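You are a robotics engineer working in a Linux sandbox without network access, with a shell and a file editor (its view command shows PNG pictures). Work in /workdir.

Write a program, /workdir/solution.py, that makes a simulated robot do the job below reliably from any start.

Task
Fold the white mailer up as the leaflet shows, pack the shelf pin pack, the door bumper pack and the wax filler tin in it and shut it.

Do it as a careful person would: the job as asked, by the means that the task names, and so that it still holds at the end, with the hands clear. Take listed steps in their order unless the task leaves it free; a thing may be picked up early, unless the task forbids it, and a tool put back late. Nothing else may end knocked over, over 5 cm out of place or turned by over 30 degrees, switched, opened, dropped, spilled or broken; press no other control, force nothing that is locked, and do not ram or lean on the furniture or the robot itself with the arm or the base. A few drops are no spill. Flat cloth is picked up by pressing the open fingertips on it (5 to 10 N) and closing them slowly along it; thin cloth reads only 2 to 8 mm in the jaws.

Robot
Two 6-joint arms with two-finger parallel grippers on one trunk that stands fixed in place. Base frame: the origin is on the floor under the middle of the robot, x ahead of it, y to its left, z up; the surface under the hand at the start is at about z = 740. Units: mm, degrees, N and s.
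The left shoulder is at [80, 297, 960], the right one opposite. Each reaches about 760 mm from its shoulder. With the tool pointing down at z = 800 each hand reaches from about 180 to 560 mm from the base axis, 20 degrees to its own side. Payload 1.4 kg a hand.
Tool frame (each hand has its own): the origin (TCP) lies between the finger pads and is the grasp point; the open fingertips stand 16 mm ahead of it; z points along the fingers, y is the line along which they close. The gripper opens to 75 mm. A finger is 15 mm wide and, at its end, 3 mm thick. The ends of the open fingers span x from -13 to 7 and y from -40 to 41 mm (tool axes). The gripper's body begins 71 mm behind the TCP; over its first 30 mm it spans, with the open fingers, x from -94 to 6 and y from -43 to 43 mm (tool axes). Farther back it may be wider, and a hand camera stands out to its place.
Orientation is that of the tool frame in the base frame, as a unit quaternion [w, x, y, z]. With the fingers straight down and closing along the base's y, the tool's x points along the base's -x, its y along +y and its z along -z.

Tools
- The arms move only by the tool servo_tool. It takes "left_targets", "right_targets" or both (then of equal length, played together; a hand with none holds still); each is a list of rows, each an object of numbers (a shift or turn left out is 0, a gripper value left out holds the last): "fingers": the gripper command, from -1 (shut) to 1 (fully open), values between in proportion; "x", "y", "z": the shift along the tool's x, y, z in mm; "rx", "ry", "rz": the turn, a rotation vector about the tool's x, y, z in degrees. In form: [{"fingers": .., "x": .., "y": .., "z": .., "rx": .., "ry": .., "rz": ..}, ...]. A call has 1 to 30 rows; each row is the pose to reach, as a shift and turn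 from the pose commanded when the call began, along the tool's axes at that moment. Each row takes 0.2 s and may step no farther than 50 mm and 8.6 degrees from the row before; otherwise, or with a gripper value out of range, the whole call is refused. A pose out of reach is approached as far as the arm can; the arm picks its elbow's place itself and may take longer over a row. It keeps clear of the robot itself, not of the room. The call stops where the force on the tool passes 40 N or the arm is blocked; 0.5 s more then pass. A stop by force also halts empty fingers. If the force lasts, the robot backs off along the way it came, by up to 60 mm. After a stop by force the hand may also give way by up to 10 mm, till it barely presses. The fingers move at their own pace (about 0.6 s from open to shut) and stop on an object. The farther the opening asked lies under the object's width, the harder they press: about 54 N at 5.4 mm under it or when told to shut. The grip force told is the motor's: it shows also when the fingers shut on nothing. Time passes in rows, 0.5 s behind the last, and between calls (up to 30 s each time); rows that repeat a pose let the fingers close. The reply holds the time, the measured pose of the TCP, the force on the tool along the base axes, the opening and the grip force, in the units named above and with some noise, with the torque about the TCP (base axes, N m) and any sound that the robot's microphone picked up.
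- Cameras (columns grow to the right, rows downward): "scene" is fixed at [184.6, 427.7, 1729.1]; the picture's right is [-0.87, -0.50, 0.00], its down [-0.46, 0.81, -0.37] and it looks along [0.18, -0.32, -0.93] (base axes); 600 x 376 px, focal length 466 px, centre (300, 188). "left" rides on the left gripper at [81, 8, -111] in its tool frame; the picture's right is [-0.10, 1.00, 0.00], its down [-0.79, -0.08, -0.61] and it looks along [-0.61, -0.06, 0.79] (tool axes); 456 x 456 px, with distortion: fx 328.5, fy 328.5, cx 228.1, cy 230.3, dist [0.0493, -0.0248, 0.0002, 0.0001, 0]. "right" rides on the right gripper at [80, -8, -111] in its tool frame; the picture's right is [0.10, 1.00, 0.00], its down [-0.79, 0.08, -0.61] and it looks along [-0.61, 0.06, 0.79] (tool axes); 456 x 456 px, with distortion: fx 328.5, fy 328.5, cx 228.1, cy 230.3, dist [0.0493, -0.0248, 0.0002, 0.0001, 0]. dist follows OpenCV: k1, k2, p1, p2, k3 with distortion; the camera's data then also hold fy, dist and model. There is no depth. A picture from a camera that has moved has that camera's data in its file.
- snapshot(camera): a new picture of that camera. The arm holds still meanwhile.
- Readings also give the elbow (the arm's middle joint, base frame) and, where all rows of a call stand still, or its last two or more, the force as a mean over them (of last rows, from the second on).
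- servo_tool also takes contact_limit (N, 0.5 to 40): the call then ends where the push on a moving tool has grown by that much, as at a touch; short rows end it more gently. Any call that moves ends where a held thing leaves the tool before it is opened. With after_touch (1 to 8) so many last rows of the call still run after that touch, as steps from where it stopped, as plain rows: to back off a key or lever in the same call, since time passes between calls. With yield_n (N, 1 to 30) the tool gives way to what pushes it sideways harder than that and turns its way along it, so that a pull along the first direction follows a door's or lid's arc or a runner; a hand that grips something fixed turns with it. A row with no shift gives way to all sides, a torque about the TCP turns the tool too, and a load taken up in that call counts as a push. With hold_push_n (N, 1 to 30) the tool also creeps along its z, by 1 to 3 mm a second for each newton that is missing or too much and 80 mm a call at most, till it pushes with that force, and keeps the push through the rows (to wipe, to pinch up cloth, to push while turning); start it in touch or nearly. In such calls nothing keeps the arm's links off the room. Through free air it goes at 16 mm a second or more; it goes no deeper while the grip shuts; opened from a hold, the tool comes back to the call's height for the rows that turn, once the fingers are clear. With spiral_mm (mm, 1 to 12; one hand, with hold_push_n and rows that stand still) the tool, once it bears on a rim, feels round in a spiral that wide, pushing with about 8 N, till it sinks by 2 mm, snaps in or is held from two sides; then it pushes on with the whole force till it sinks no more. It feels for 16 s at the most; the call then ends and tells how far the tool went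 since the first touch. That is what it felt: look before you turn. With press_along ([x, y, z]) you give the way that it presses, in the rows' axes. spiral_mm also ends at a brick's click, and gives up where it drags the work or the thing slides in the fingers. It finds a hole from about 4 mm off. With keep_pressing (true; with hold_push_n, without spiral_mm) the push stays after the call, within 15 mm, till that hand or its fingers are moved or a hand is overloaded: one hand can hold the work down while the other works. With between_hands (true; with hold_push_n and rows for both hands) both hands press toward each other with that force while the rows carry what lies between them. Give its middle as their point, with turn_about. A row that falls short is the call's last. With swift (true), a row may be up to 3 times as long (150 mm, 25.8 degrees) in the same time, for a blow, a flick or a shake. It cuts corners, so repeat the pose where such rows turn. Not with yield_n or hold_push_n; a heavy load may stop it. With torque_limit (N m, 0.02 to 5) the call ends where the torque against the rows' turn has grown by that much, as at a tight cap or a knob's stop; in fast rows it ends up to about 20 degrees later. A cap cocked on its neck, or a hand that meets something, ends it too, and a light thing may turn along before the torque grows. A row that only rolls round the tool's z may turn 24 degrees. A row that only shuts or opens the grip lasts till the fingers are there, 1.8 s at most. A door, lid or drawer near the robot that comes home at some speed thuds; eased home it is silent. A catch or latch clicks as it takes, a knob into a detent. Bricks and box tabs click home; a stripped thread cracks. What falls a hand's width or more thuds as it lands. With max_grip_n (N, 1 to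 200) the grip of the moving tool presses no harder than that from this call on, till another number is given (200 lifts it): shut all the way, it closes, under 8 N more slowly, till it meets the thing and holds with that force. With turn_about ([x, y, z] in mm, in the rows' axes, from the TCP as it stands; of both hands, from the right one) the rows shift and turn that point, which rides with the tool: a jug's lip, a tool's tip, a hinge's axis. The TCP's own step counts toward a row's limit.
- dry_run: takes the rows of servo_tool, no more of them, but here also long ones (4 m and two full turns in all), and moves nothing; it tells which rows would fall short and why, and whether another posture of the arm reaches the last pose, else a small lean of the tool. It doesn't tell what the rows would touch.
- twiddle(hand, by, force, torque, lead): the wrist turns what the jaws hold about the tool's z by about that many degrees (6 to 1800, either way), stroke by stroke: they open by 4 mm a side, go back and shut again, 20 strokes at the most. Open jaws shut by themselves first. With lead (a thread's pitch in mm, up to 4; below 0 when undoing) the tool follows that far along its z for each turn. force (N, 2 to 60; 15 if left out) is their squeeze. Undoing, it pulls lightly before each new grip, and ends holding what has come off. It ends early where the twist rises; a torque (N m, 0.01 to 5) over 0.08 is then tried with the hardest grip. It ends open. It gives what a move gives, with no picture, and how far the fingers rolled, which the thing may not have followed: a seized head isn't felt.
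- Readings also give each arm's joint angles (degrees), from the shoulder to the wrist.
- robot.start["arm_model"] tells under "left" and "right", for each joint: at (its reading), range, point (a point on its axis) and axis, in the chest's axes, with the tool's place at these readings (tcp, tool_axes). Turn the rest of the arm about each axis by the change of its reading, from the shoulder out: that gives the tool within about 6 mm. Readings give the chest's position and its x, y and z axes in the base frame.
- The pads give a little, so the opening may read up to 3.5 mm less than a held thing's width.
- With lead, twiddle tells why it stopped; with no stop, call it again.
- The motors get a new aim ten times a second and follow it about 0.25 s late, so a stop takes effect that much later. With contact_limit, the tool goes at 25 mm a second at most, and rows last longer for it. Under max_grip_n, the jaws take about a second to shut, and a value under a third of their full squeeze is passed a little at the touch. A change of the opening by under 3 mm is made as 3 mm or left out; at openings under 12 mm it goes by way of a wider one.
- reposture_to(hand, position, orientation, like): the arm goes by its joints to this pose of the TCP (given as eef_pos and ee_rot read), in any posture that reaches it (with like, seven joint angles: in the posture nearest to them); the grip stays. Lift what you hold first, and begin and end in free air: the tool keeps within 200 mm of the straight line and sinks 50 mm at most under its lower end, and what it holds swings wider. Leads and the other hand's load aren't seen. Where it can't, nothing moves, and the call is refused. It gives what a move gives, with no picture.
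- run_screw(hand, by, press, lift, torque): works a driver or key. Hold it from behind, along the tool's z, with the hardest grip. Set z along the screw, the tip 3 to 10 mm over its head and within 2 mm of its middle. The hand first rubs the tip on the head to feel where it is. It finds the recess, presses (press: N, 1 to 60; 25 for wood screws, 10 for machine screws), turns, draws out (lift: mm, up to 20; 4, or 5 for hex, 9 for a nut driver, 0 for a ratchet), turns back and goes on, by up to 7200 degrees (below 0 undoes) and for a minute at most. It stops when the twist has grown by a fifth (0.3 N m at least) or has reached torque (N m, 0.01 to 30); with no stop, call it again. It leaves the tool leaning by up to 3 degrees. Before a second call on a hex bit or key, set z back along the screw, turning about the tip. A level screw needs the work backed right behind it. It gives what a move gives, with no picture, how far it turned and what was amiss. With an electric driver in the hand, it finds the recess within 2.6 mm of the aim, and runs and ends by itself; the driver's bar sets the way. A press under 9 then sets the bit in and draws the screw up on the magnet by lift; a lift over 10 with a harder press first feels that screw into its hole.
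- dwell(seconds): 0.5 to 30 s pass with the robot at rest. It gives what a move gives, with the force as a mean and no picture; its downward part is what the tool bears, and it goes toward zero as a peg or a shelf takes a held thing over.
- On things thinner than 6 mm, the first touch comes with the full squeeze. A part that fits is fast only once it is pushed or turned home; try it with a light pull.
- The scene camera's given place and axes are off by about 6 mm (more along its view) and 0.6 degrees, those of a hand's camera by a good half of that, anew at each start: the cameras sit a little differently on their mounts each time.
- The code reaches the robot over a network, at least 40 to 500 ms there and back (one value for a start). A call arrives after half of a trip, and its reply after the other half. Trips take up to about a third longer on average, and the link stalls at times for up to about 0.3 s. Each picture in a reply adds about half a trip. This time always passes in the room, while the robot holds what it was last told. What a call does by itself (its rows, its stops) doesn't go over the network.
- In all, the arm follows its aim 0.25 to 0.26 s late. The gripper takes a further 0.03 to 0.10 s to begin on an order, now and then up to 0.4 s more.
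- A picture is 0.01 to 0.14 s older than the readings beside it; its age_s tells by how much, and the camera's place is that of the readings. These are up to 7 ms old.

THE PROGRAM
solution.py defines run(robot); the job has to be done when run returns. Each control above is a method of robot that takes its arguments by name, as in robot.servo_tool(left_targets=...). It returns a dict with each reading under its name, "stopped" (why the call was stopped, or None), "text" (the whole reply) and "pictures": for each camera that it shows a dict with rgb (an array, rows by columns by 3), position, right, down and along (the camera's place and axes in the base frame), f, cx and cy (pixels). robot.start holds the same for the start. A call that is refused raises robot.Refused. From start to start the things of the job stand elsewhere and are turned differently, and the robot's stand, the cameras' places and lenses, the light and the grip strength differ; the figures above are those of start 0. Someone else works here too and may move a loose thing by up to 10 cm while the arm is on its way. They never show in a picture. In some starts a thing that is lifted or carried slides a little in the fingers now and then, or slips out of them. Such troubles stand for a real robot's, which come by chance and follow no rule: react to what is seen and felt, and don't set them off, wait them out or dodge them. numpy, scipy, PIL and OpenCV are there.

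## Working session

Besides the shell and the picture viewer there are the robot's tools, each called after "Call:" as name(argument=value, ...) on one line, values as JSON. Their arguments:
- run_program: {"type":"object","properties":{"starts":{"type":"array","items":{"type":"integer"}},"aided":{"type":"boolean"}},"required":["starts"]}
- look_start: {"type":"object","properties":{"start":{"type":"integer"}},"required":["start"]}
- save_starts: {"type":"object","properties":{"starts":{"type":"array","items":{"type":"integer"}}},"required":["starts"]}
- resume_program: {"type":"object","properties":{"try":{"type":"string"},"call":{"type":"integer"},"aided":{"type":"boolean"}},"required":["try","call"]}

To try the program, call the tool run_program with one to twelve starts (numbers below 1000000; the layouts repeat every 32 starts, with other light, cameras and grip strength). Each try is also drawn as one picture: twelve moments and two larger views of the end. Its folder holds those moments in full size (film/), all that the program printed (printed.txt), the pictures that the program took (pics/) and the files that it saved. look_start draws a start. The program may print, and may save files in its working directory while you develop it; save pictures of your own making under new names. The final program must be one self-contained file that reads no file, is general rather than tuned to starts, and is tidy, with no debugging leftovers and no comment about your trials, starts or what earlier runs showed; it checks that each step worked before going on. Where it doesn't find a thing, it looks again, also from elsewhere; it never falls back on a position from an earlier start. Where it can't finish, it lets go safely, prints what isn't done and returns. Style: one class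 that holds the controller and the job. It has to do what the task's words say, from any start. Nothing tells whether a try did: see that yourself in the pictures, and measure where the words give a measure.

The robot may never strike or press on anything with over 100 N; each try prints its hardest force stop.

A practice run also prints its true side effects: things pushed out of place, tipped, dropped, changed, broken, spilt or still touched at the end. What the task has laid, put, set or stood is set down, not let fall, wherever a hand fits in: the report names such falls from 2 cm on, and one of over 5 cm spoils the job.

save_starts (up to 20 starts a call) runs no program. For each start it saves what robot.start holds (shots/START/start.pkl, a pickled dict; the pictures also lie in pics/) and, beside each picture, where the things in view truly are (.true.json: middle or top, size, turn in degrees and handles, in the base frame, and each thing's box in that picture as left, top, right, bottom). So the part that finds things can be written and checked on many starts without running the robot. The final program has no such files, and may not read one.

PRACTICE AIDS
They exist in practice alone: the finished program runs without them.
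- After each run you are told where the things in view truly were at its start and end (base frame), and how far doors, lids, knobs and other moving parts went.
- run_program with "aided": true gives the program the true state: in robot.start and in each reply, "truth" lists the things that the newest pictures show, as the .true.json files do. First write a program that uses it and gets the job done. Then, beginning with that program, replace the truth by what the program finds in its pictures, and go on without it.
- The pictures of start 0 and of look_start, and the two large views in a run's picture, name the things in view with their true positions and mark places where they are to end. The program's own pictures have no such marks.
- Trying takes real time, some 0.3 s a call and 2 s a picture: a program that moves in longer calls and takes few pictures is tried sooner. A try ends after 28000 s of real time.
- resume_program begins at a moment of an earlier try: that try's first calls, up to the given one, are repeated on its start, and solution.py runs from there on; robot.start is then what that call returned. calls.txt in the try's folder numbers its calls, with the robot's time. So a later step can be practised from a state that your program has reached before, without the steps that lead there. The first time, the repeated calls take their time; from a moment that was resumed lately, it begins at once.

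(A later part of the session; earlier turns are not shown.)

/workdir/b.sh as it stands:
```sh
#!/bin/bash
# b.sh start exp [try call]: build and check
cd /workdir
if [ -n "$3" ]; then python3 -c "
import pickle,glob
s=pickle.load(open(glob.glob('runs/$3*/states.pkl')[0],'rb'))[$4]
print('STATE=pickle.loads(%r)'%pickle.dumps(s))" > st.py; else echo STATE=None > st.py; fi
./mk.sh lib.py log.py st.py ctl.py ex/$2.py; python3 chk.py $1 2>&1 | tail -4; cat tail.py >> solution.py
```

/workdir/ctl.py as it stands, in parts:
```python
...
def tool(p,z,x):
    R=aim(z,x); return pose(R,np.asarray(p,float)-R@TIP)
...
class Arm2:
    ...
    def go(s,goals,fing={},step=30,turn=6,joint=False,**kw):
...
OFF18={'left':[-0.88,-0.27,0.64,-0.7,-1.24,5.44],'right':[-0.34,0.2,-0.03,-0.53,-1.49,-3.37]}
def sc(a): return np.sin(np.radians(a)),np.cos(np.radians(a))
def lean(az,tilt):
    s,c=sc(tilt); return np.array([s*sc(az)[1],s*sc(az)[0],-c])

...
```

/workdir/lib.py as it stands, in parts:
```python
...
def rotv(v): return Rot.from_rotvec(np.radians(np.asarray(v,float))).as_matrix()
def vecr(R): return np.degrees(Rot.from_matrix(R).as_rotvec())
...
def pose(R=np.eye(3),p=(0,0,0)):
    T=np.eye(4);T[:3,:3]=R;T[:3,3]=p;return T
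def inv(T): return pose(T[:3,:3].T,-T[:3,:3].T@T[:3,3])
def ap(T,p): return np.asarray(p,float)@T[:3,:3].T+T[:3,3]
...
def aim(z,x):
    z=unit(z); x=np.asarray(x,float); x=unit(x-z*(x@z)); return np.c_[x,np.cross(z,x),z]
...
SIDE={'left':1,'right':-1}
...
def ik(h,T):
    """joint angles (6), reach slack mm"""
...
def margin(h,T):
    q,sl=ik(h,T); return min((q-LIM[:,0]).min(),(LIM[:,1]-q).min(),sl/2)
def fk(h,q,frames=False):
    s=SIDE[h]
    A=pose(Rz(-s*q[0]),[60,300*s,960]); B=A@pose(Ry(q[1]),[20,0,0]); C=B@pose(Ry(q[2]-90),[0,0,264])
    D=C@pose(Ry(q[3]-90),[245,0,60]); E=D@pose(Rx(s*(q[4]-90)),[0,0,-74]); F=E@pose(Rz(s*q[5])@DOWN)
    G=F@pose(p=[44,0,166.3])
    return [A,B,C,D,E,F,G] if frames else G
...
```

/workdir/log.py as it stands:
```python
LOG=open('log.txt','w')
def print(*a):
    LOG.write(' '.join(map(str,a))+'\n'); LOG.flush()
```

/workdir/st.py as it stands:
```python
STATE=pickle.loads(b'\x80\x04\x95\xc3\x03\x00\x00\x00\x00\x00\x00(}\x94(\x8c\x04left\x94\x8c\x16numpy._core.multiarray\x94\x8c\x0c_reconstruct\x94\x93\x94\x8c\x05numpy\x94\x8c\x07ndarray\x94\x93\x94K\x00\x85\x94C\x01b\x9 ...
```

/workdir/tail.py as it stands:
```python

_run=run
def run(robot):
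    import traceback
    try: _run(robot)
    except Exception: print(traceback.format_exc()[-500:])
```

View /workdir/v/a.png

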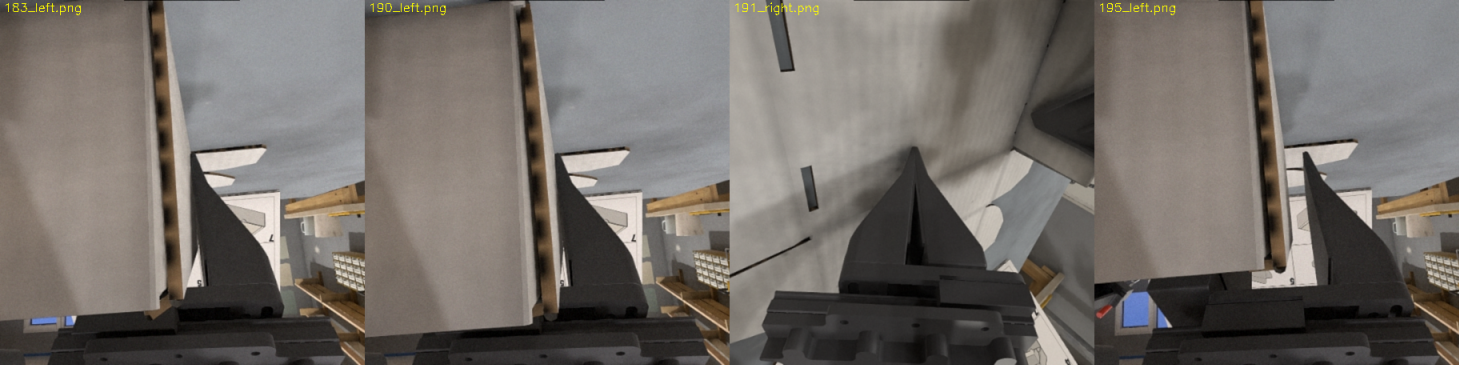

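```bash
cd /workdir
cat > ex/e18.py <<'E'
def run(robot):
    c=Arm2(robot,OFF18,STATE); out=[]
    c.go({'right':tool([300,-450,950],[0,0,-1],[-1,0,0]),'left':tool([380,250,950],[0,0,-1],[-1,0,0])},joint=True)
    h='left'; rng=np.random.default_rng(0)
    def row(T):
        D=inv(c.cmd[h])@T; return dict(zip(['x','y','z','rx','ry','rz'],map(float,np.r_[D[:3,3],vecr(D[:3,:3])])))
    while len(out)<260:
        az=rng.uniform(-110,110); t=rng.uniform(0,75); xa=180+rng.uniform(-110,110)
        z=lean(az,t); R=rotv(np.cross([0,0,-1],z)/max(1e-6,sc(t)[0])*t)@aim([0,0,-1],[sc(xa)[1],sc(xa)[0],0])
        y=rng.uniform(-150,350); zz=rng.uniform(745,900)
        P=[pose(R,[x,y,zz]) for x in range(460,60,-10)]
        ok=[margin(h,T)>3 for T in P]
        if sum(ok)<8: continue
        i=ok.index(True); j=i
        while j+1<len(P) and ok[j+1]: j+=1
        a,b=ik(h,c.cmd[h])[0],ik(h,P[i])[0]
        rows=[row(fk(h,a+(b-a)*k/4)) for k in range(1,5)]+[row(P[j])]
        try: r=robot.dry_run(left_targets=rows); tx=r['text']
        except robot.Refused as e: tx='REF '+str(e)
        out.append((P[i],P[j],tx))
        if len(out)<4: print(tx)
    pickle.dump(out,open('dry.pkl','wb'))
E
cat chk.py | head -50; ./b.sh 18 e18
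```

```text
import sys,pickle,numpy as np
src=open('solution.py').read().replace("LOG=open('log.txt','w')","LOG=open('/dev/null','w')").replace("'states.pkl','wb'","'/dev/null','wb'")
G={}; exec(src,G)
class Fake:
    Refused=Exception
    def __init__(s,st): s.start=st; s.T={h:G['read'](st,h) for h in G['SIDE']}; s.n=0; s.t=0; s.m=99; s.tru=__import__('json').load(open(f'shots/{sys.argv[1]}/pics/000_scene.true.json'))['things']
    def rep(s):
        r=dict(s.start); r['truth']=[{'name':'white mailer front wall','now':65},{'name':'white mailer back wall','now':40}]+[t for t in s.tru if t['name']=='white mailer']; r['time_s']=s.t; s.n+=1
        for h,T in s.T.items(): r[h+'_eef_pos']=T[:3,3]; r[h+'_ee_rot']=G['Rquat'](T[:3,:3])
        return r
    def servo_tool(s,**k):
        for h in s.T:
            T0=s.T[h]
            for w in k.get(h+'_targets',[]):
                T=T0@G['pose'](G['rotv']([w['rx'],w['ry'],w['rz']]),[w['x'],w['y'],w['z']]); D=G['inv'](s.T[h])@T
                assert np.linalg.norm(D[:3,3])<50 and np.linalg.norm(G['vecr'](D[:3,:3]))<8.6,(s.n,D)
                s.T[h]=T; s.m=min(s.m,G['margin'](h,T))
        s.t+=.8+.2*len(k.get('left_targets',k.get('right_targets'))); return s.rep()
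    def __getattr__(s,n): return lambda **k: s.rep()
f=Fake(pickle.load(open(f'shots/{sys.argv[1]}/start.pkl','rb')))
if G.get('STATE'): f.T=dict(G['STATE'][0])
G['run'](f); print('ok calls',f.n,'time',round(f.t),'margin',round(f.m,1))
ok calls 261 time 3 margin 10.3
```

Call:
run_program(starts=[18], aided=true)

```text
start 18: the program ran to its end; ended at 119 s after 261 calls; force stops 0; side effects: none; picture: runs/024_start18/film.png
truly, at the start (base frame, mm): white mailer middle [444.0, 116.0, 741.0], turned -90.0 degrees; shelf pin pack middle [561.0, -162.0, 749.0], turned 156.0 degrees; white mailer inside top [448.0, 116.0, 743.0], turned -90.0 degrees; door bumper pack middle [611.0, -77.0, 748.0], turned -87.0 degrees; wax filler tin middle [370.0, -177.0, 749.0], turned -148.0 degrees; white mailer front wall middle [351.0, 116.0, 741.0], turned to 0.0 degrees (shut 90.0, open 0.0); white mailer left front ear middle [352.0, 234.0, 741.0], turned to -0.0 degrees (shut 90.0, open 0.0); white mailer right front ear middle [351.0, -1.0, 741.0], turned to -0.0 degrees (shut 90.0, open 0.0); white mailer right inner wall middle [443.0, -81.0, 741.0], turned to 0.0 degrees (shut 90.0, open 0.0); white mailer right wall top middle [443.0, -46.0, 741.0], turned to 0.0 degrees (shut 90.0, open 0.0); white mailer right outer wall middle [444.0, -10.0, 741.0], turned to 0.0 degrees (shut 90.0, open 0.0); white mailer left outer wall middle [445.0, 242.0, 741.0], turned to 0.0 degrees (shut 90.0, open 0.0); white mailer left wall top middle [445.0, 278.0, 741.0], turned to 0.0 degrees (shut 90.0, open 0.0); black liner middle [500.0, -235.0, 747.0], turned 0.0 degrees; white mailer left inner wall middle [446.0, 313.0, 741.0], turned to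 0.0 degrees (shut 90.0, open 0.0); white mailer back wall middle [539.0, 115.0, 741.0], turned to -0.0 degrees (shut 90.0, open 0.0)
truly, at the end (base frame, mm): white mailer middle [444.0, 116.0, 741.0], turned -90.0 degrees; shelf pin pack middle [561.0, -162.0, 749.0], turned 156.0 degrees; white mailer inside top [448.0, 116.0, 743.0], turned -90.0 degrees; door bumper pack middle [611.0, -77.0, 748.0], turned -87.0 degrees; wax filler tin middle [370.0, -177.0, 749.0], turned -148.0 degrees; spin cap middle [370.0, -445.0, 755.0], turned 0.0 degrees; white mailer left front ear middle [352.0, 234.0, 741.0], turned to -0.0 degrees (shut 90.0, open 0.0); white mailer left outer wall middle [445.0, 242.0, 741.0], turned to 0.0 degrees (shut 90.0, open 0.0); white mailer left wall top middle [445.0, 278.0, 741.0], turned to 0.0 degrees (shut 90.0, open 0.0); spin cap middle [370.0, -511.0, 755.0], turned 0.0 degrees; white mailer left inner wall middle [446.0, 313.0, 741.0], turned to 0.0 degrees (shut 90.0, open 0.0); blue square tile middle [385.0, -350.0, 745.0], turned -90.0 degrees; white mailer front wall middle [351.0, 116.0, 741.0], turned to 0.0 degrees (shut 90.0, open 0.0); white mailer left back ear middle [538.0, 233.0, 741.0], turned to 0.0 degrees (shut 90.0, open 0.0); yellow square tile middle [463.0, -350.0, 745.0], turned -90.0 degrees; white mailer back wall middle [539.0, 115.0, 741.0], turned to -0.0 degrees (shut 90.0, open 0.0)
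truly, parts that move: white mailer front wall turns from 90 (shut) to 0 (open) degrees: 0 at the start, 0 to 0 on the way, 0 at the end; white mailer left front ear turns from 90 (shut) to 0 (open) degrees: -0 at the start, -0 to -0 on the way, -0 at the end; white mailer right front ear turns from 90 (shut) to 0 (open) degrees: -0 at the start, -0 to -0 on the way, -0 at the end; white mailer right inner wall turns from 90 (shut) to 0 (open) degrees: 0 at the start, 0 to 0 on the way, 0 at the end; white mailer right wall top turns from 90 (shut) to 0 (open) degrees: 0 at the start, 0 to 0 on the way, 0 at the end; white mailer right outer wall turns from 90 (shut) to 0 (open) degrees: 0 at the start, 0 to 0 on the way, 0 at the end; white mailer left outer wall turns from 90 (shut) to 0 (open) degrees: 0 at the start, 0 to 0 on the way, 0 at the end; white mailer left wall top turns from 90 (shut) to 0 (open) degrees: 0 at the start, 0 to 0 on the way, 0 at the end
```

```bash
cd /workdir && d=$(ls -d runs/* | sort | tail -1); cut -c1-400 $d/log.txt | head -20; python3 -c "
import pickle,re,collections
o=pickle.load(open('$d/dry.pkl','rb'))
C=collections.Counter(re.sub(r'[-0-9.]+','#',t)[:200] for a,b,t in o)
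for k,v in C.most_common(12): print(v,repr(k))
"
```

```text
left hand would fall short: row 5 (row 5: the arm would meet the robot's body; short by 85.0 mm and 0.0 degrees; no clear posture reaches the last pose from here; it does with the tool turned by [21.0, 15.0, -16.0] degrees about the base axes)
left hand would fall short: row 5 (row 5: the arm would meet the robot's body; short by 126.0 mm and 0.0 degrees; no clear posture reaches the last pose from here)
left hand would fall short: row 5 (row 5: the arm would meet the robot's body; short by 171.0 mm and 0.0 degrees; no clear posture reaches the last pose from here)
184 "left hand would fall short: row # (row #: the arm would meet the robot's body; short by # mm and # degrees; no clear posture reaches the last pose from here)"
52 'every row is in reach'
19 "left hand would fall short: row # (row #: the arm would meet the robot's body; short by # mm and # degrees; no clear posture reaches the last pose from here; it does with the tool turned by [#, #, #] "
3 "left hand would fall short: row #, # (row #: the arm would meet the robot's body; short by # mm and # degrees; no clear posture reaches the last pose from here)"
1 "left hand would fall short: row #, #, # (row #: the arm would meet the robot's body; short by # mm and # degrees; no clear posture reaches the last pose from here)"
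1 "left hand would fall short: row #, #, #, # (row #: the arm would meet the robot's body; short by # mm and # degrees; no clear posture reaches the last pose from here)"
```

```bash
cd /workdir && cp runs/024_start18/dry.pkl . && cat > t9.py <<'E'
from lib import *
import re, matplotlib; matplotlib.use('Agg'); import matplotlib.pyplot as plt
o=pickle.load(open('dry.pkl','rb')); hit=[];free=[]
for a,b,t in o:
    m=re.search(r'short: row 5 \(row 5: .*?short by ([0-9.]+)',t)
    if m: hit.append(pose(p=[float(m[1]),0,0])@b)
    elif 'every' in t: free.append(b)
pickle.dump((hit,free),open('hit.pkl','wb'))
def pts(T):
    F=fk('left',ik('left',T)[0],True)
    return dict(tip=ap(T,[0,0,16]),cam=ap(T,[81,8,-111]),palm=ap(T,[-44,0,-85]),mot=F[4][:3,3],wr=F[3][:3,3],el=F[2][:3,3],back=ap(T,[-94,0,-85]))
fig,A=plt.subplots(2,3,figsize=(13,7))
for k,n in enumerate(['cam','mot','wr']):
    for L,col in((hit,'r'),(free,'g')):
        P=np.array([pts(T)[n] for T in L]); A[0,k].scatter(P[:,1],P[:,0],c=col,s=8); m=abs(P[:,1])<150; A[1,k].scatter(P[m,0],P[m,2],c=col,s=8)
    A[0,k].set_title(n+' x vs y'); A[1,k].set_title('z vs x |y|<150'); A[0,k].grid(); A[1,k].grid()
plt.tight_layout(); plt.savefig('v/a.png',dpi=80)
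E
python3 t9.py
```

```text
Traceback (most recent call last):
  File "/workdir/t9.py", line 2, in <module>
    import re, matplotlib; matplotlib.use('Agg'); import matplotlib.pyplot as plt
    ^^^^^^^^^^^^^^^^^^^^^
ModuleNotFoundError: No module named 'matplotlib'
```

View /workdir/v/a.png

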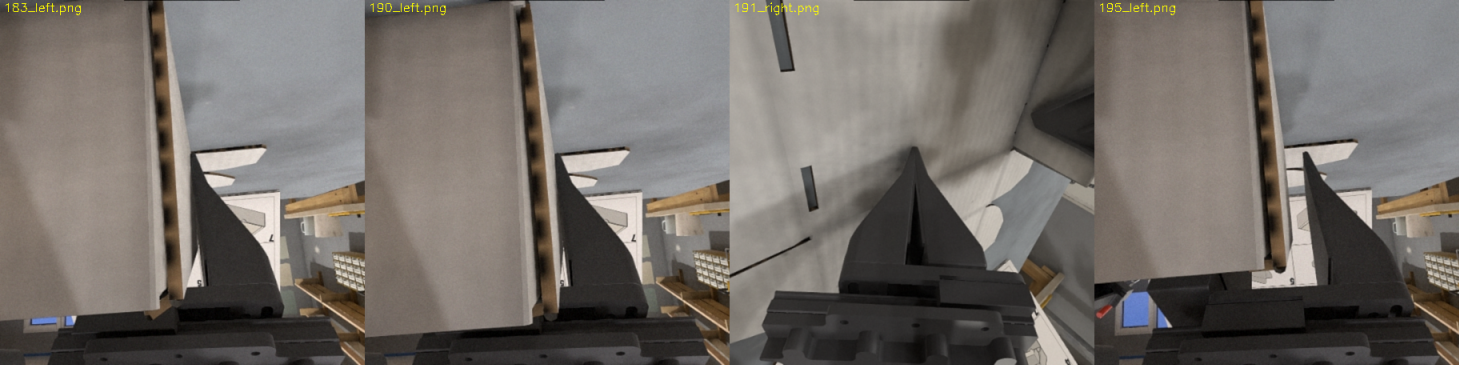

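```bash
cd /workdir && cat > t9.py <<'E'
from lib import *
import re
o=pickle.load(open('dry.pkl','rb')); hit=[];free=[]
for a,b,t in o:
    m=re.search(r'short: row 5 \(row 5: .*?short by ([0-9.]+)',t)
    if m: hit.append(pose(p=[float(m[1]),0,0])@b)
    elif 'every' in t: free.append(b)
pickle.dump((hit,free),open('hit.pkl','wb'))
def pts(T):
    F=fk('left',ik('left',T)[0],True)
    return dict(tip=ap(T,[0,0,16]),cam=ap(T,[81,8,-111]),mot=F[4][:3,3],wr=F[3][:3,3],back=ap(T,[-94,0,-85]))
im=np.full((800,1200,3),255,np.uint8); col=dict(tip=(0,0,0),cam=(0,0,255),mot=(255,0,0),wr=(0,160,0),back=(200,0,200))
for k in range(0,400,50): cv2.line(im,(0,400-k),(1200,400-k),(220,220,220)); cv2.line(im,(0,800-k),(1200,800-k),(220,220,220)); cv2.putText(im,str(k),(0,400-k),0,.4,(0,0,0))
for y in range(-300,600,100): cv2.line(im,(350+y,0),(350+y,800),(220,220,220)); cv2.putText(im,str(y),(350+y,12),0,.4,(0,0,0))
for L,o in((hit,0),(free,400)):
  for T in L:
    P=pts(T); n=min(P,key=lambda k:P[k][0]); p=P[n]
    cv2.circle(im,(int(350+p[1]),int(400+o-p[0])),3,col[n],-1)
    if abs(p[1])<330: cv2.circle(im,(int(900+(p[2]-600)/2),int(400+o-p[0])),3,col[n],-1)
for z in range(600,1200,100): cv2.putText(im,str(z),(900+(z-600)//2,12),0,.4,(0,0,0))
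cv2.imwrite('v/a.png',im)
E
python3 t9.py
```

```text
(no output)
```

View /workdir/v/a.png

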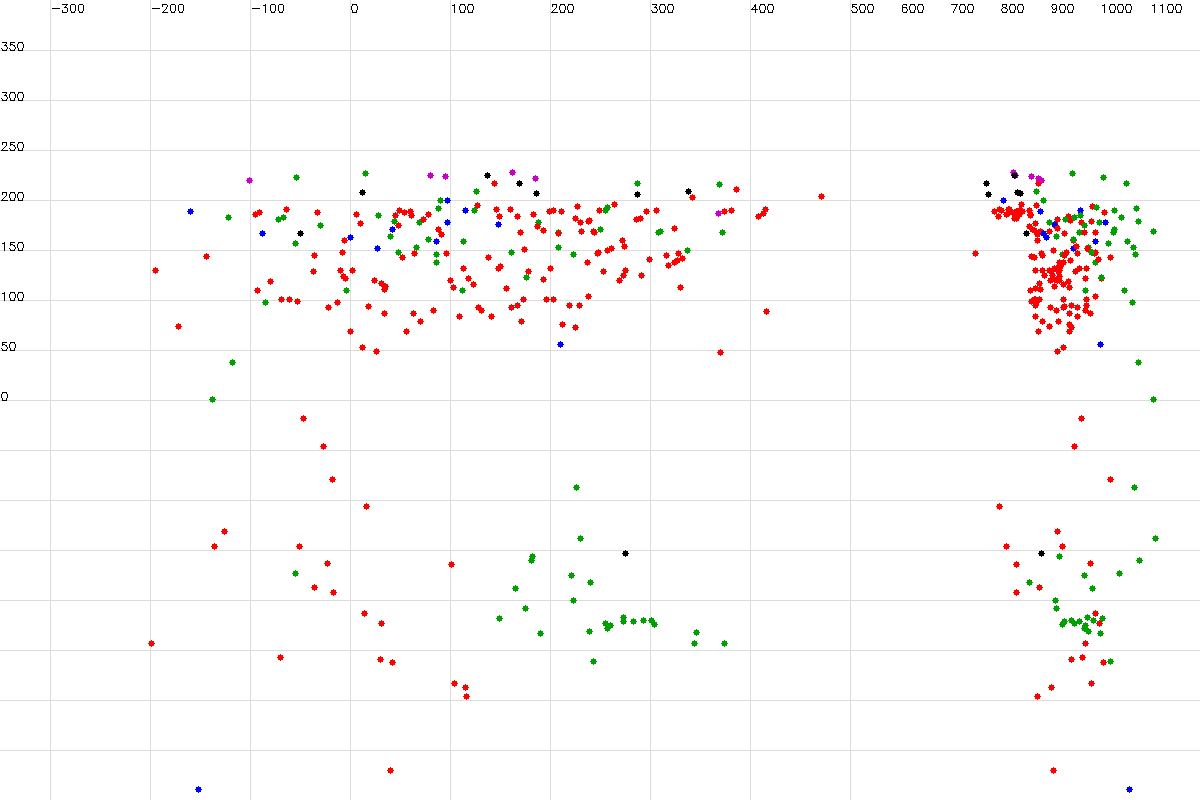

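```bash
cd /workdir && cat > t10.py <<'E'
from lib import *
from scipy.optimize import least_squares, differential_evolution
hit,free=pickle.load(open('hit.pkl','rb'))
def pts(T):
    F=fk('left',ik('left',T)[0],True)
    return np.array([ap(T,[0,0,0]),ap(T,[81,8,-111]),ap(T,[-44,0,-60]),ap(T,[-44,0,-110]),F[4][:3,3],F[3][:3,3],ap(F[2],[245,0,60])*.5+.5*F[2][:3,3],F[1][:3,3]*0+F[2][:3,3]])
H=np.array([pts(T) for T in hit]); Fr=np.array([pts(T) for T in free])
def d(P,v):
    X,Z=v[:2]; r=np.array(v[2:10]); a=P[...,0]-X; b=P[...,2]-Z
    return np.where((a<0)&(b<0),np.maximum(a,b),np.hypot(np.maximum(a,0),np.maximum(b,0)))-r
f=lambda v: np.r_[d(H,v).min(1),np.minimum(d(Fr,v).min(1),0)]
r=differential_evolution(lambda v:np.minimum(abs(f(v)),25).sum(),[(100,190),(700,860)]+[(10,130)]*8,seed=0,maxiter=400,tol=1e-4)
print(r.x); e=f(r.x); print(np.percentile(e[:len(H)],[2,10,25,50,75,90,98]),np.sort(e[len(H):])[:5])
D=d(H,r.x); k=D.argmin(1); print(np.bincount(k))
for i in np.argsort(-abs(e[:len(H)]))[:14]: print(round(e[i]),k[i],H[i,[0,1,4,5]].round().astype(int).tolist())
E
python3 t10.py
```

```text
[176.9 860.   14.5  10.5  56.2  33.8  19.1  35.2 117.4  78.8]
[-16.4  -9.2  -5.4   0.    5.8  13.2  22.7] [-0.7  0.   0.   0.   0. ]
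[51 48 93  3  3  4  1]
-41 1 [[218, 130, 754], [147, 247, 751], [224, 262, 863], [182, 272, 924]]
34 2 [[213, 299, 894], [198, 220, 1006], [164, 344, 1052], [149, 338, 1125]]
34 0 [[225, 276, 846], [139, 328, 940], [257, 316, 1010], [253, 316, 1084]]
33 2 [[232, 317, 878], [152, 261, 975], [242, 161, 951], [276, 136, 1012]]
23 0 [[82, -54, 897], [31, 11, 1008], [3, -120, 1035], [1, -137, 1107]]
23 0 [[87, -106, 897], [-19, -47, 963], [89, -1, 1034], [85, 44, 1092]]
23 0 [[169, 193, 897], [142, 138, 1020], [188, 263, 1053], [187, 263, 1127]]
21 0 [[168, -80, 895], [51, -10, 912], [37, -112, 1002], [37, -117, 1076]]
21 2 [[188, 340, 896], [148, 249, 991], [267, 197, 949], [321, 171, 994]]
20 2 [[224, 248, 813], [119, 269, 900], [227, 311, 973], [211, 310, 1045]]
18 2 [[208, 313, 876], [141, 333, 995], [229, 438, 993], [251, 455, 1062]]
-18 0 [[172, 147, 857], [84, 109, 956], [205, 82, 1013], [218, 63, 1083]]
-17 0 [[174, -26, 844], [92, -22, 955], [217, -14, 1010], [216, -11, 1084]]
17 2 [[220, 280, 818], [134, 319, 918], [228, 246, 986], [218, 249, 1059]]
```

```bash
cd /workdir
cat lay.py | head -40; cat vis0.py
```

```text
from vis0 import *
import json,glob
L=[]
for s in range(32):
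    th={}
    for f in glob.glob(f'shots/{s}/pics/*.true.json'):
        for t in json.load(open(f))['things']: th.setdefault(t['name']+(str(t.get('centre')) if 'mailer' not in t['name'] and t['name'] not in('shelf pin pack','door bumper pack','wax filler tin') else ''),t)
    L.append(th)
if __name__=='__main__':
    ims=[]
    for s,th in enumerate(L):
        im=np.full((270,300,3),255,np.uint8); px=lambda P:np.c_[150+(-np.asarray(P)[:,1]+100)*.3,270-(np.asarray(P)[:,0]-0)*.3].astype(np.int32)
        for n,t in th.items():
            if n=='white mailer':
                B=pose(Rz(t['yaw']),t['centre']); o=np.array([p for q in OUT[:-4] for p in q]); o=np.r_[o,o[::-1]*[-1,1]]
                cv2.polylines(im,[px(ap(B,np.c_[o,o[:,0]*0]))],True,(0,0,0),1); cv2.putText(im,f"{s}: {t['centre'][0]:.0f},{t['centre'][1]:.0f} {t['yaw']:.0f}",(2,12),0,.45,(0,0,200))
            elif 'mailer' not in n and 'size' in t and 'centre' in t:
                B=pose(Rz(t.get('yaw',0)),t['centre']); a,b=np.array(t['size'][:2])/2
                col={'shelf':(255,0,0),'door ':(0,140,255),'wax f':(0,160,0)}.get(n[:5],(120,120,120))
                cv2.fillPoly(im,[px(ap(B,[[a,b,0],[-a,b,0],[-a,-b,0],[a,-b,0]]))],col)
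        for y in(300,-300): cv2.circle(im,tuple(map(int,px([[60,y]])[0])),5,(0,0,255),-1)
        cv2.rectangle(im,(0,0),(299,269),(200,200,200)); ims.append(im)
    cv2.imwrite('v/a.png',np.vstack([np.hstack(ims[i:i+6]+[ims[0]*0]*(6-len(ims[i:i+6]))) for i in range(0,32,6)]))
from lib import *
def campose(p): return pose(np.c_[p['right'],p['down'],p['along']],p['position'])
def ortho(T):
    U,_,V=np.linalg.svd(T[:3,:3]); return pose(U@V,T[:3,3])
def project(p,C,P):
    """C: pose of model in camera frame"""
    Q=ap(C,P); z=np.maximum(Q[...,2],1e-3); x=Q[...,0]/z; y=Q[...,1]/z
    if 'dist' in p:
        k1,k2,p1,p2,k3=p['dist']; r2=np.minimum(x*x+y*y,2.0); g=1+k1*r2+k2*r2*r2+k3*r2**3
        x,y=x*g+2*p1*x*y+p2*(r2+2*x*x),y*g+p1*(r2+2*y*y)+2*p2*x*y
    return np.stack([p['f']*x+p['cx'],p.get('fy',p['f'])*y+p['cy']],-1)
def rect(p,C,xr,yr,res,z=0):
    X,Y=np.meshgrid(np.arange(xr[0],xr[1],1/res),np.arange(yr[1],yr[0],-1/res))
    uv=project(p,C,np.stack([X,Y,X*0+z],-1)).astype(np.float32)
    return cv2.remap(p['rgb'],uv[...,0],uv[...,1],cv2.INTER_CUBIC)
from scipy.ndimage import map_coordinates
def sample_edges(polys,step=4.0):
    P=[];N=[]
    for poly in polys:
        poly=np.array(poly,float)
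        for a,b in zip(poly[:-1],poly[1:]):
            L=np.linalg.norm(b-a)
            if L<5: continue
            n=max(1,int(L/step)); t=(b-a)/L
            for s in (np.arange(n)+.5)/n:
                for m in (1,-1):
                    q=a+(b-a)*s; P.append([m*q[0],q[1],0]); N.append([m*t[1],-t[0],0])
    return np.array(P),np.array(N)
def exp6(x): return pose(Rot.from_rotvec(x[3:]).as_matrix(),x[:3])
def edge_find(g,uv,n2,rng):
    s=np.arange(-rng-2,rng+2.01,0.5)
    S=uv[:,None]+n2[:,None]*s[None,:,None]
    t2=np.c_[-n2[:,1],n2[:,0]]
    v=sum(map_coordinates(g,[S[...,1]+k*t2[:,None,1],S[...,0]+k*t2[:,None,0]],order=1,mode='nearest') for k in(-1,0,1))/3
    d=(v[:,:-4]-v[:,4:]); ss=s[2:-2]
    dd=d*(1-0.4*(ss/(rng+1))**2)
    k=np.clip(dd.argmax(1),1,len(ss)-2); i=np.arange(len(k))
    a,b,c=d[i,k-1],d[i,k],d[i,k+1]
    off=ss[k]+0.5*np.clip(0.5*(a-c)/np.minimum(a-2*b+c,-1e-6),-1,1)
    return off,b,v[i,np.maximum(k-1,0)]
def fit_pose(p,C,P,N,ranges=(25,18,12,8,5,3,2,2)):
    g=p['rgb'].astype(np.float32).mean(2); g=cv2.GaussianBlur(g,(0,0),0.6)
    white=np.percentile(g,85)
    dark=cv2.dilate(cv2.morphologyEx((g<0.42*white).astype(np.uint8),cv2.MORPH_OPEN,np.ones((11,11))),np.ones((9,9)))
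    dark[215:,:]|=cv2.dilate(dark,np.ones((7,7)))[215:]
    for rng in ranges:
        uv=project(p,C,P); n2=project(p,C,P+np.cross([0,0,1],N)*0.5)-uv; n2=np.c_[n2[:,1],-n2[:,0]]; n2/=np.linalg.norm(n2,axis=1)[:,None]
        n2*=np.sign(((project(p,C,P+N*.5)-uv)*n2).sum(1))[:,None]
        ok=(uv>4).all(1)&(uv<np.array(g.shape[::-1])-5).all(1)&(ap(C,P)[:,2]>20)
        off,st,inn=edge_find(g,uv,n2,rng)
        hit=np.clip((uv+n2*off[:,None]).astype(int),0,455)
        ok&=(st>0.08*white)&(inn>0.65*white)&(dark[hit[:,1],hit[:,0]]==0)
        J=np.stack([((project(p,C@exp6(np.eye(6)[k]*e),P)-uv)*n2).sum(1)/e for k,e in enumerate([.01]*3+[1e-4]*3)],1)[ok]
        r=off[ok]; x=np.zeros(6)
        for it in range(8):
            w=1/(1+((r-J@x)/(0.25*rng))**2)
            x=np.linalg.solve(J.T@(J*w[:,None])+np.diag([1e-2]*3+[1e3]*3)*rng/5,J.T@(w*r))
        C=C@exp6(x)
    return C,ok,off,uv,dark
OUT=[[(11,-125.8),(89,-125.8)],[(91,-123.9),(121.5,-121.7),(145.9,-108.2),(145.9,-68)],[(147,-62.7),(157,-62.7)],[(160,-58.7),(226.3,-55.7),(226.3,-46)],[(226.3,-19),(226.3,19)],[(226.3,46),(226.3,55.7),(160,58.7)],[(157,62.7),(147,62.7)],[(145.9,68),(145.9,108.2),(121.5,121.7),(100,123.3)],
 [(100,134),(110,142),(120,153.5),(130,168.5),(137,180),(137,219.8),(84,238.4)],[(77,248),(76.2,283)],[(56,303.2),(0,303.2)],[(83.8,20),(83.8,44.5)],[(88.2,44.5),(88.2,20)],[(83.8,-44.5),(83.8,-20)],[(88.2,-20),(88.2,-44.5)]]
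CAM={'left':None,'right':None}
def find_tip(p,guess):
    """apex of the dark finger near guess"""
    S=4; x0,y0=int(guess[0])-20,int(guess[1])-22
    g=p['rgb'][y0:y0+48,x0:x0+41].astype(np.float32).mean(2)
    g=cv2.resize(cv2.GaussianBlur(g,(0,0),.5),None,fx=S,fy=S,interpolation=cv2.INTER_CUBIC)
    lo=np.percentile(g[-10*S:],12); hi=np.median(g[:14*S])
    if hi<lo*1.5+10: return None
    n,lab=cv2.connectedComponents(cv2.morphologyEx((g<(lo+hi)/2).astype(np.uint8),cv2.MORPH_OPEN,np.ones((7,7))))
    b=lab[-1][lab[-1]>0]
    if not len(b): return None
    ys,xs=np.nonzero(lab==np.bincount(b).argmax()); t=ys.min()
    w=[(ys==t+k*S).sum()/S for k in(3,10)]
    return np.array([x0+(xs[ys<t+2*S].mean()+.5)/S-.5,y0+t/S-.5]),w
def ray(p,uv):
    K=np.array([[p['f'],0,p['cx']],[0,p.get('fy',p['f']),p['cy']],[0,0,1]])
    n=cv2.undistortPoints(np.asarray(uv,float).reshape(-1,1,2),K,np.asarray(p.get('dist',np.zeros(5)),float)).reshape(-1,2)
    return np.c_[n,np.ones(len(n))]
```

```bash
cd /workdir && python3 lay.py
```

```text
(no output)
```

View /workdir/v/a.png

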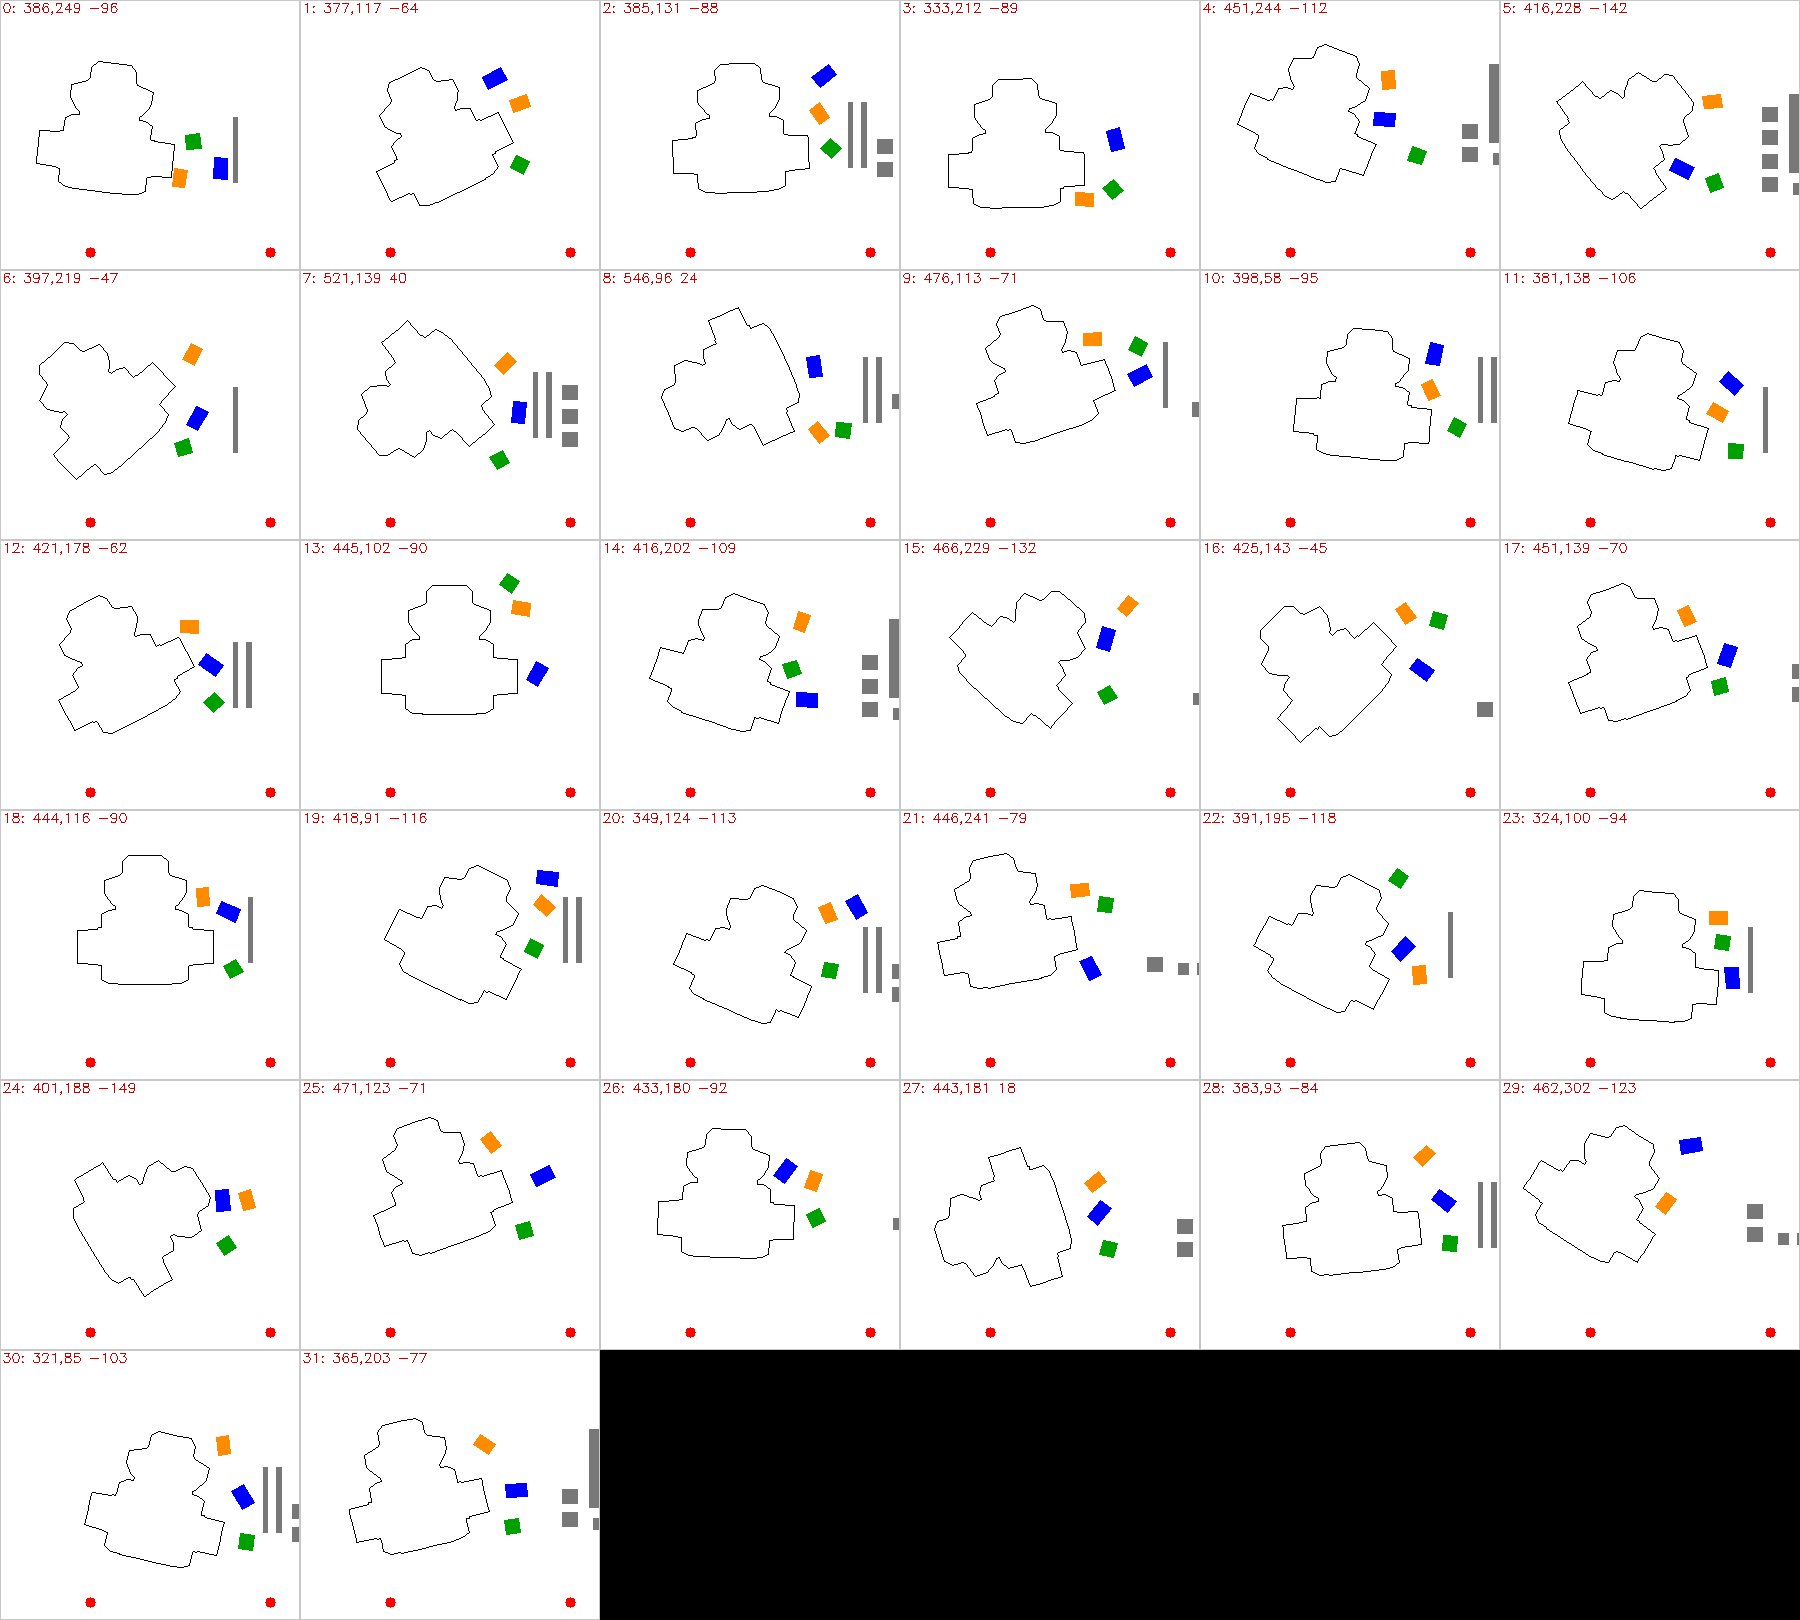

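```bash
cd /workdir
cat ex/e12.py | head -30; echo ----; cat ex/e10.py; echo ---; cat ex/e11.py; cat log.py tail.py mk.sh; grep -h "pinch\|press" runs/01[234]*/log.txt | cut -c1-170 | head -20
```

```text
def run(robot):
    c=Arm2(robot,OFF18,STATE); B=pose(Rz(-91),[462,108,740]); h='left'; Z=np.array([0,0,1.]); w=[0,-1,0]
    def ear(a,z=40,r=42):
        s,k=sc(a); return B@tool([-90-r*k,-63+r*s,z],lean(20,15),w)
    c.go({h:[B@tool([-47,-100,50],lean(65,50),[-1,0,0]),B@tool([-80,-110,85],lean(50,30),[-1,-.6,0]),ear(-55,85),ear(-55)]}); c.snap(h)
    for top in (115,135):
        c.go({h:[ear(a) for a in range(-50 if top==115 else 50,top+1,10)]+[ear(top)]}); tr(c,top,h,B)
        c.go({h:[ear(a) for a in range(top,49,-10)]}); tr(c,'rest',h,B)
        if angles(c.last).get('lfe',0)>84: break
    c.go({h:ear(50,90)}); c.snap(h)
    def pin(A,u,a,gap,w,dz=0):
        s,k=sc(a); u=np.array(u,float); e=k*u+s*Z
        return B@tool(np.array(A)+dz*Z+e*gap/2,s*u-k*Z+[0,.2,0],w)
    A=[-158,0,3];u=[-1,0,0];a0=-2.5;g0=74;g=67
    c.go({h:[pin(A,u,a0,g0,w,90),pin(A,u,a0,g0,w,10)]},{h:1},max_grip_n=7); c.snap(h)
    c.go({h:pin(A,u,a0,g0,w,-1.5)},step=4)
    e=(inv(c.goal(h))@B)[:3,:3]@np.array(u); c.pt[h]=TIP-np.sign(e[1])*np.array([0,g/2,0])
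    c.push(h,[0,0,-12]); tr(c,'press',h,B)
    c.go({h:[pin(A,u,a0,g,w,-1)]*4},{h:-1}); tr(c,'pinch',h,B)
    c.go({h:[pin(A,u,a,g,w,-1) for a in np.linspace(a0,45,8)[1:]]},turn=3); tr(c,45,h,B); c.snap(h)
    c.go({h:[pin(A,u,45,74,w,-1)]*2},{h:1}); c.push(h,[0,0,0]); c.pt[h]=TIP
    c.go({h:[pin(A,u,45,74,w,10),pin(A,u,20,74,w,50)]}); tr(c,'rest',h,B)
    def fin(u,z,t,g=0,y=-8):
        s,k=sc(t); return B@tool([-93.2-u-k*g/2,y,1.5+z-s*g/2],[s,.45,-k],[0,-1,0])
    c.go({h:[fin(145,70,30),fin(150,30,60),fin(145,6,60)]},{h:-1},max_grip_n=30); c.go({h:fin(118,5,60)},step=6); tr(c,'under',h,B); c.snap(h)
    P=lambda b,R: (R*sc(b)[1],R*sc(b)[0])
    c.go({h:[fin(*P(b,np.interp(b,[0,40],[116,106])),60) for b in range(5,46,5)]},step=10); tr(c,45,h,B); c.snap(h)
    c.go({h:[fin(*P(b,106),np.interp(b,[45,90],[60,50])) for b in range(50,91,5)]},step=10); tr(c,90,h,B); c.snap(h)
    def seq(K,n=6):
        K=np.array(K,float); t=np.arange(1,n*(len(K)-1)+1)/n
----
def run(robot):
    c=Arm2(robot,OFF18); B=pose(Rz(-90),[444.6,116.3,740]); h='left'; Z=np.array([0,0,1.])
    def pin(A,u,a,gap,w,dz=0):
        s,k=sc(a); u=np.array(u,float); e=k*u+s*Z
        return B@tool(np.array(A)+dz*Z+e*gap/2,s*u-k*Z,w)
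    def stroke(A,u,w,th,top,L,a0=-2.5,squeeze=True):
        d=4; g0=min(74,L*sc(th)[1]+d+6); g=L*sc(th)[1]+d
        c.go({h:pin(A,u,a0,g0,w,10)},{h:fv(g0)},max_grip_n=7,step=15)
        c.go({h:pin(A,u,a0,g0,w,-1.5)},step=4)
        e=(inv(c.goal(h))@B)[:3,:3]@np.array(u); c.pt[h]=TIP-np.sign(e[1])*np.array([0,g/2,0])
        c.push(h,[0,0,-12]); tr(c,'press',h,B)
        if squeeze: c.go({h:[pin(A,u,a0,g,w,-1)]*4},{h:-1})
        else: c.go({h:[pin(A,u,a0,g,w,-1)]*2},{h:fv(g-2)})
        tr(c,'pinch',h,B)
        c.go({h:[pin(A,u,a,g,w,-1) for a in np.linspace(a0,top,8)[1:]]},turn=3); tr(c,top,h,B); c.snap(h)
        c.go({h:[pin(A,u,top,min(74,g+10),w,-1)]*2},{h:fv(g+10)}); c.push(h,[0,0,0])
        c.go({h:[pin(A,u,top,min(74,g+10),w,6),pin(A,u,a0,min(74,g+10),w,10)]}); tr(c,'rest',h,B)
    A=[-35,-57.5,3];u=[0,-1,0];w=[-1,0,0]
    c.go({h:pin(A,u,0,74,w,60),'right':pose(p=[0,-100,0])@c.goal('right')},{h:1},joint=True); c.snap(h)
    stroke(A,u,w,0,32,64.3); B=truthB(c)
    stroke(A,u,w,angles(c.last)['fw'],32,64.3); B=truthB(c)
    stroke(A,u,w,angles(c.last)['fw'],32,64.3); B=truthB(c)
    th=angles(c.last)['fw']; g=64.3*sc(th)[1]+10
    c.go({h:pin(A,u,0,g,w,3)},{h:fv(g)},max_grip_n=30)
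    gs=np.linspace(g,3,10); c.go({h:[pin(A,u,0,x,w,3) for x in gs]},{h:[fv(x) for x in gs[:-1]]+[-1]*30}); tr(c,'face',h,B); c.snap(h)
    def face(a,z=6):
        s,k=sc(a); return B@tool([-35,-61.5+z*s,1.5+z*k],[0,-s,-k],w)
    for a in (12,20,28):
        c.go({h:face(0)},{h:-1}); c.go({h:face(a)},turn=3); tr(c,a,h,B)
        c.go({h:[face(5)]*2},{h:fv(40)}); tr(c,'rest',h,B)
    robot.dwell(seconds=20); c.tick(); c.go({h:face(0,100)},{h:1}); tr(c,'later',h,B); B=truthB(c)
    A=[-108,57.5,3];u=[0,1,0]
    c.go({h:pin(A,u,0,74,w,100)}); c.go({h:pin(A,u,0,74,w,40)}); c.snap(h)
    stroke(A,u,w,0,60,61.2); B=truthB(c); c.snap(h)
    th=angles(c.last).get('bw',0)
    if th>20: stroke(A,u,w,th,62,61.2,squeeze=False)
    c.go({h:pin([-150,20,3],u,20,60,w,60)}); c.look('end',[h,'scene'])
---
def run(robot):
    c=Arm2(robot,OFF18,STATE); B=pose(Rz(-91),[461,107,740]); h='left'
    hold=lambda z: B@tool([25,30,z],lean(180,38),[0,-1,0])
    fin=lambda y,z,t: B@tool([-45,y,z],lean(65,t),[-1,0,0])
    def arc(a):
        s,k=sc(a); return fin(-61.5-48*k-3*s,1.5+48*s-3*k,np.interp(a,[50,130],[52,22]))
    c.go({'right':hold(60),h:fin(-125,90,52)},{'right':-1,h:-1},joint=True,max_grip_n=200)
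    c.go({'right':hold(1),h:fin(-125,25,52)},step=8); c.push('right',[0,0,-18]); tr(c,'hold','right',B); c.snap(h)
    lo=35
    for top in (90,120,140,160,180):
        c.go({h:[arc(a) for a in range(lo,top+1,5)]}); tr(c,top,h,B); c.jshow(h)
        if top>150: c.snap(h)
        if angles(c.last)['fw']<60: break
        lo=int(max(20,(top-15)*.5-10)//5*5)
        c.go({h:[arc(a) for a in range(top,lo-1,-5)]}); tr(c,'rest',h,B)
    c.look('end',[h])
LOG=open('log.txt','w')
def print(*a):
    LOG.write(' '.join(map(str,a))+'\n'); LOG.flush()

_run=run
def run(robot):
    import traceback
    try: _run(robot)
    except Exception: print(traceback.format_exc()[-500:])
#!/bin/bash
cat "$@" > /workdir/solution.py
[4] press l t=9 tip [-35.2 -98.9   0.2] err [-0.2 -4.9 -1.2] F [ 0.1  1.5 16.3] gap 74.7
[6] pinch l t=16 tip [-35.  -99.1  -0.1] err [-0.  -5.1 -1.5] F [ 0.4 -0.4 16.8] gap 60.3
[5] press l tip [-35.7 -99.7  -0.1] e [-0.7 -5.2 -0. ] F [-1.  2. 16.] g 74.7 0.1 [444.0, 116.0, 742.0] -90.0 0
[6] pinch l tip [-36.7 -96.6   0.2] e [-1.7 -5.  -0.3] F [ 0. -2. 12.] g 62.5 7.3 [443.0, 116.0, 742.0] -90.0 0
[14] press l tip [-35.3 -99.7  -0.2] e [-0.3 -5.7 -0.1] F [-2.  1. 16.] g 71.8 0.1 fw:11.8 [444.0, 116.0, 742.0] -90.0 0
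[15] pinch l tip [-36.  -95.6   0.4] e [-1.  -4.6 -0.1] F [-2. -2. 13.] g 60.7 5.6 fw:11.2 [442.0, 115.0, 742.0] -90.0 0
[23] press l tip [-34.2 -97.7   0. ] e [ 0.8 -4.9  0.1] F [ 1.  2. 16.] g 70.3 0.1 fw:19.0 [442.0, 115.0, 742.0] -90.0 0
[24] pinch l tip [-35.  -94.2   0.1] e [-0.  -4.3 -0.5] F [ 1. -2. 13.] g 59.9 6.7 fw:18.8 [440.0, 115.0, 742.0] -90.0 0
```

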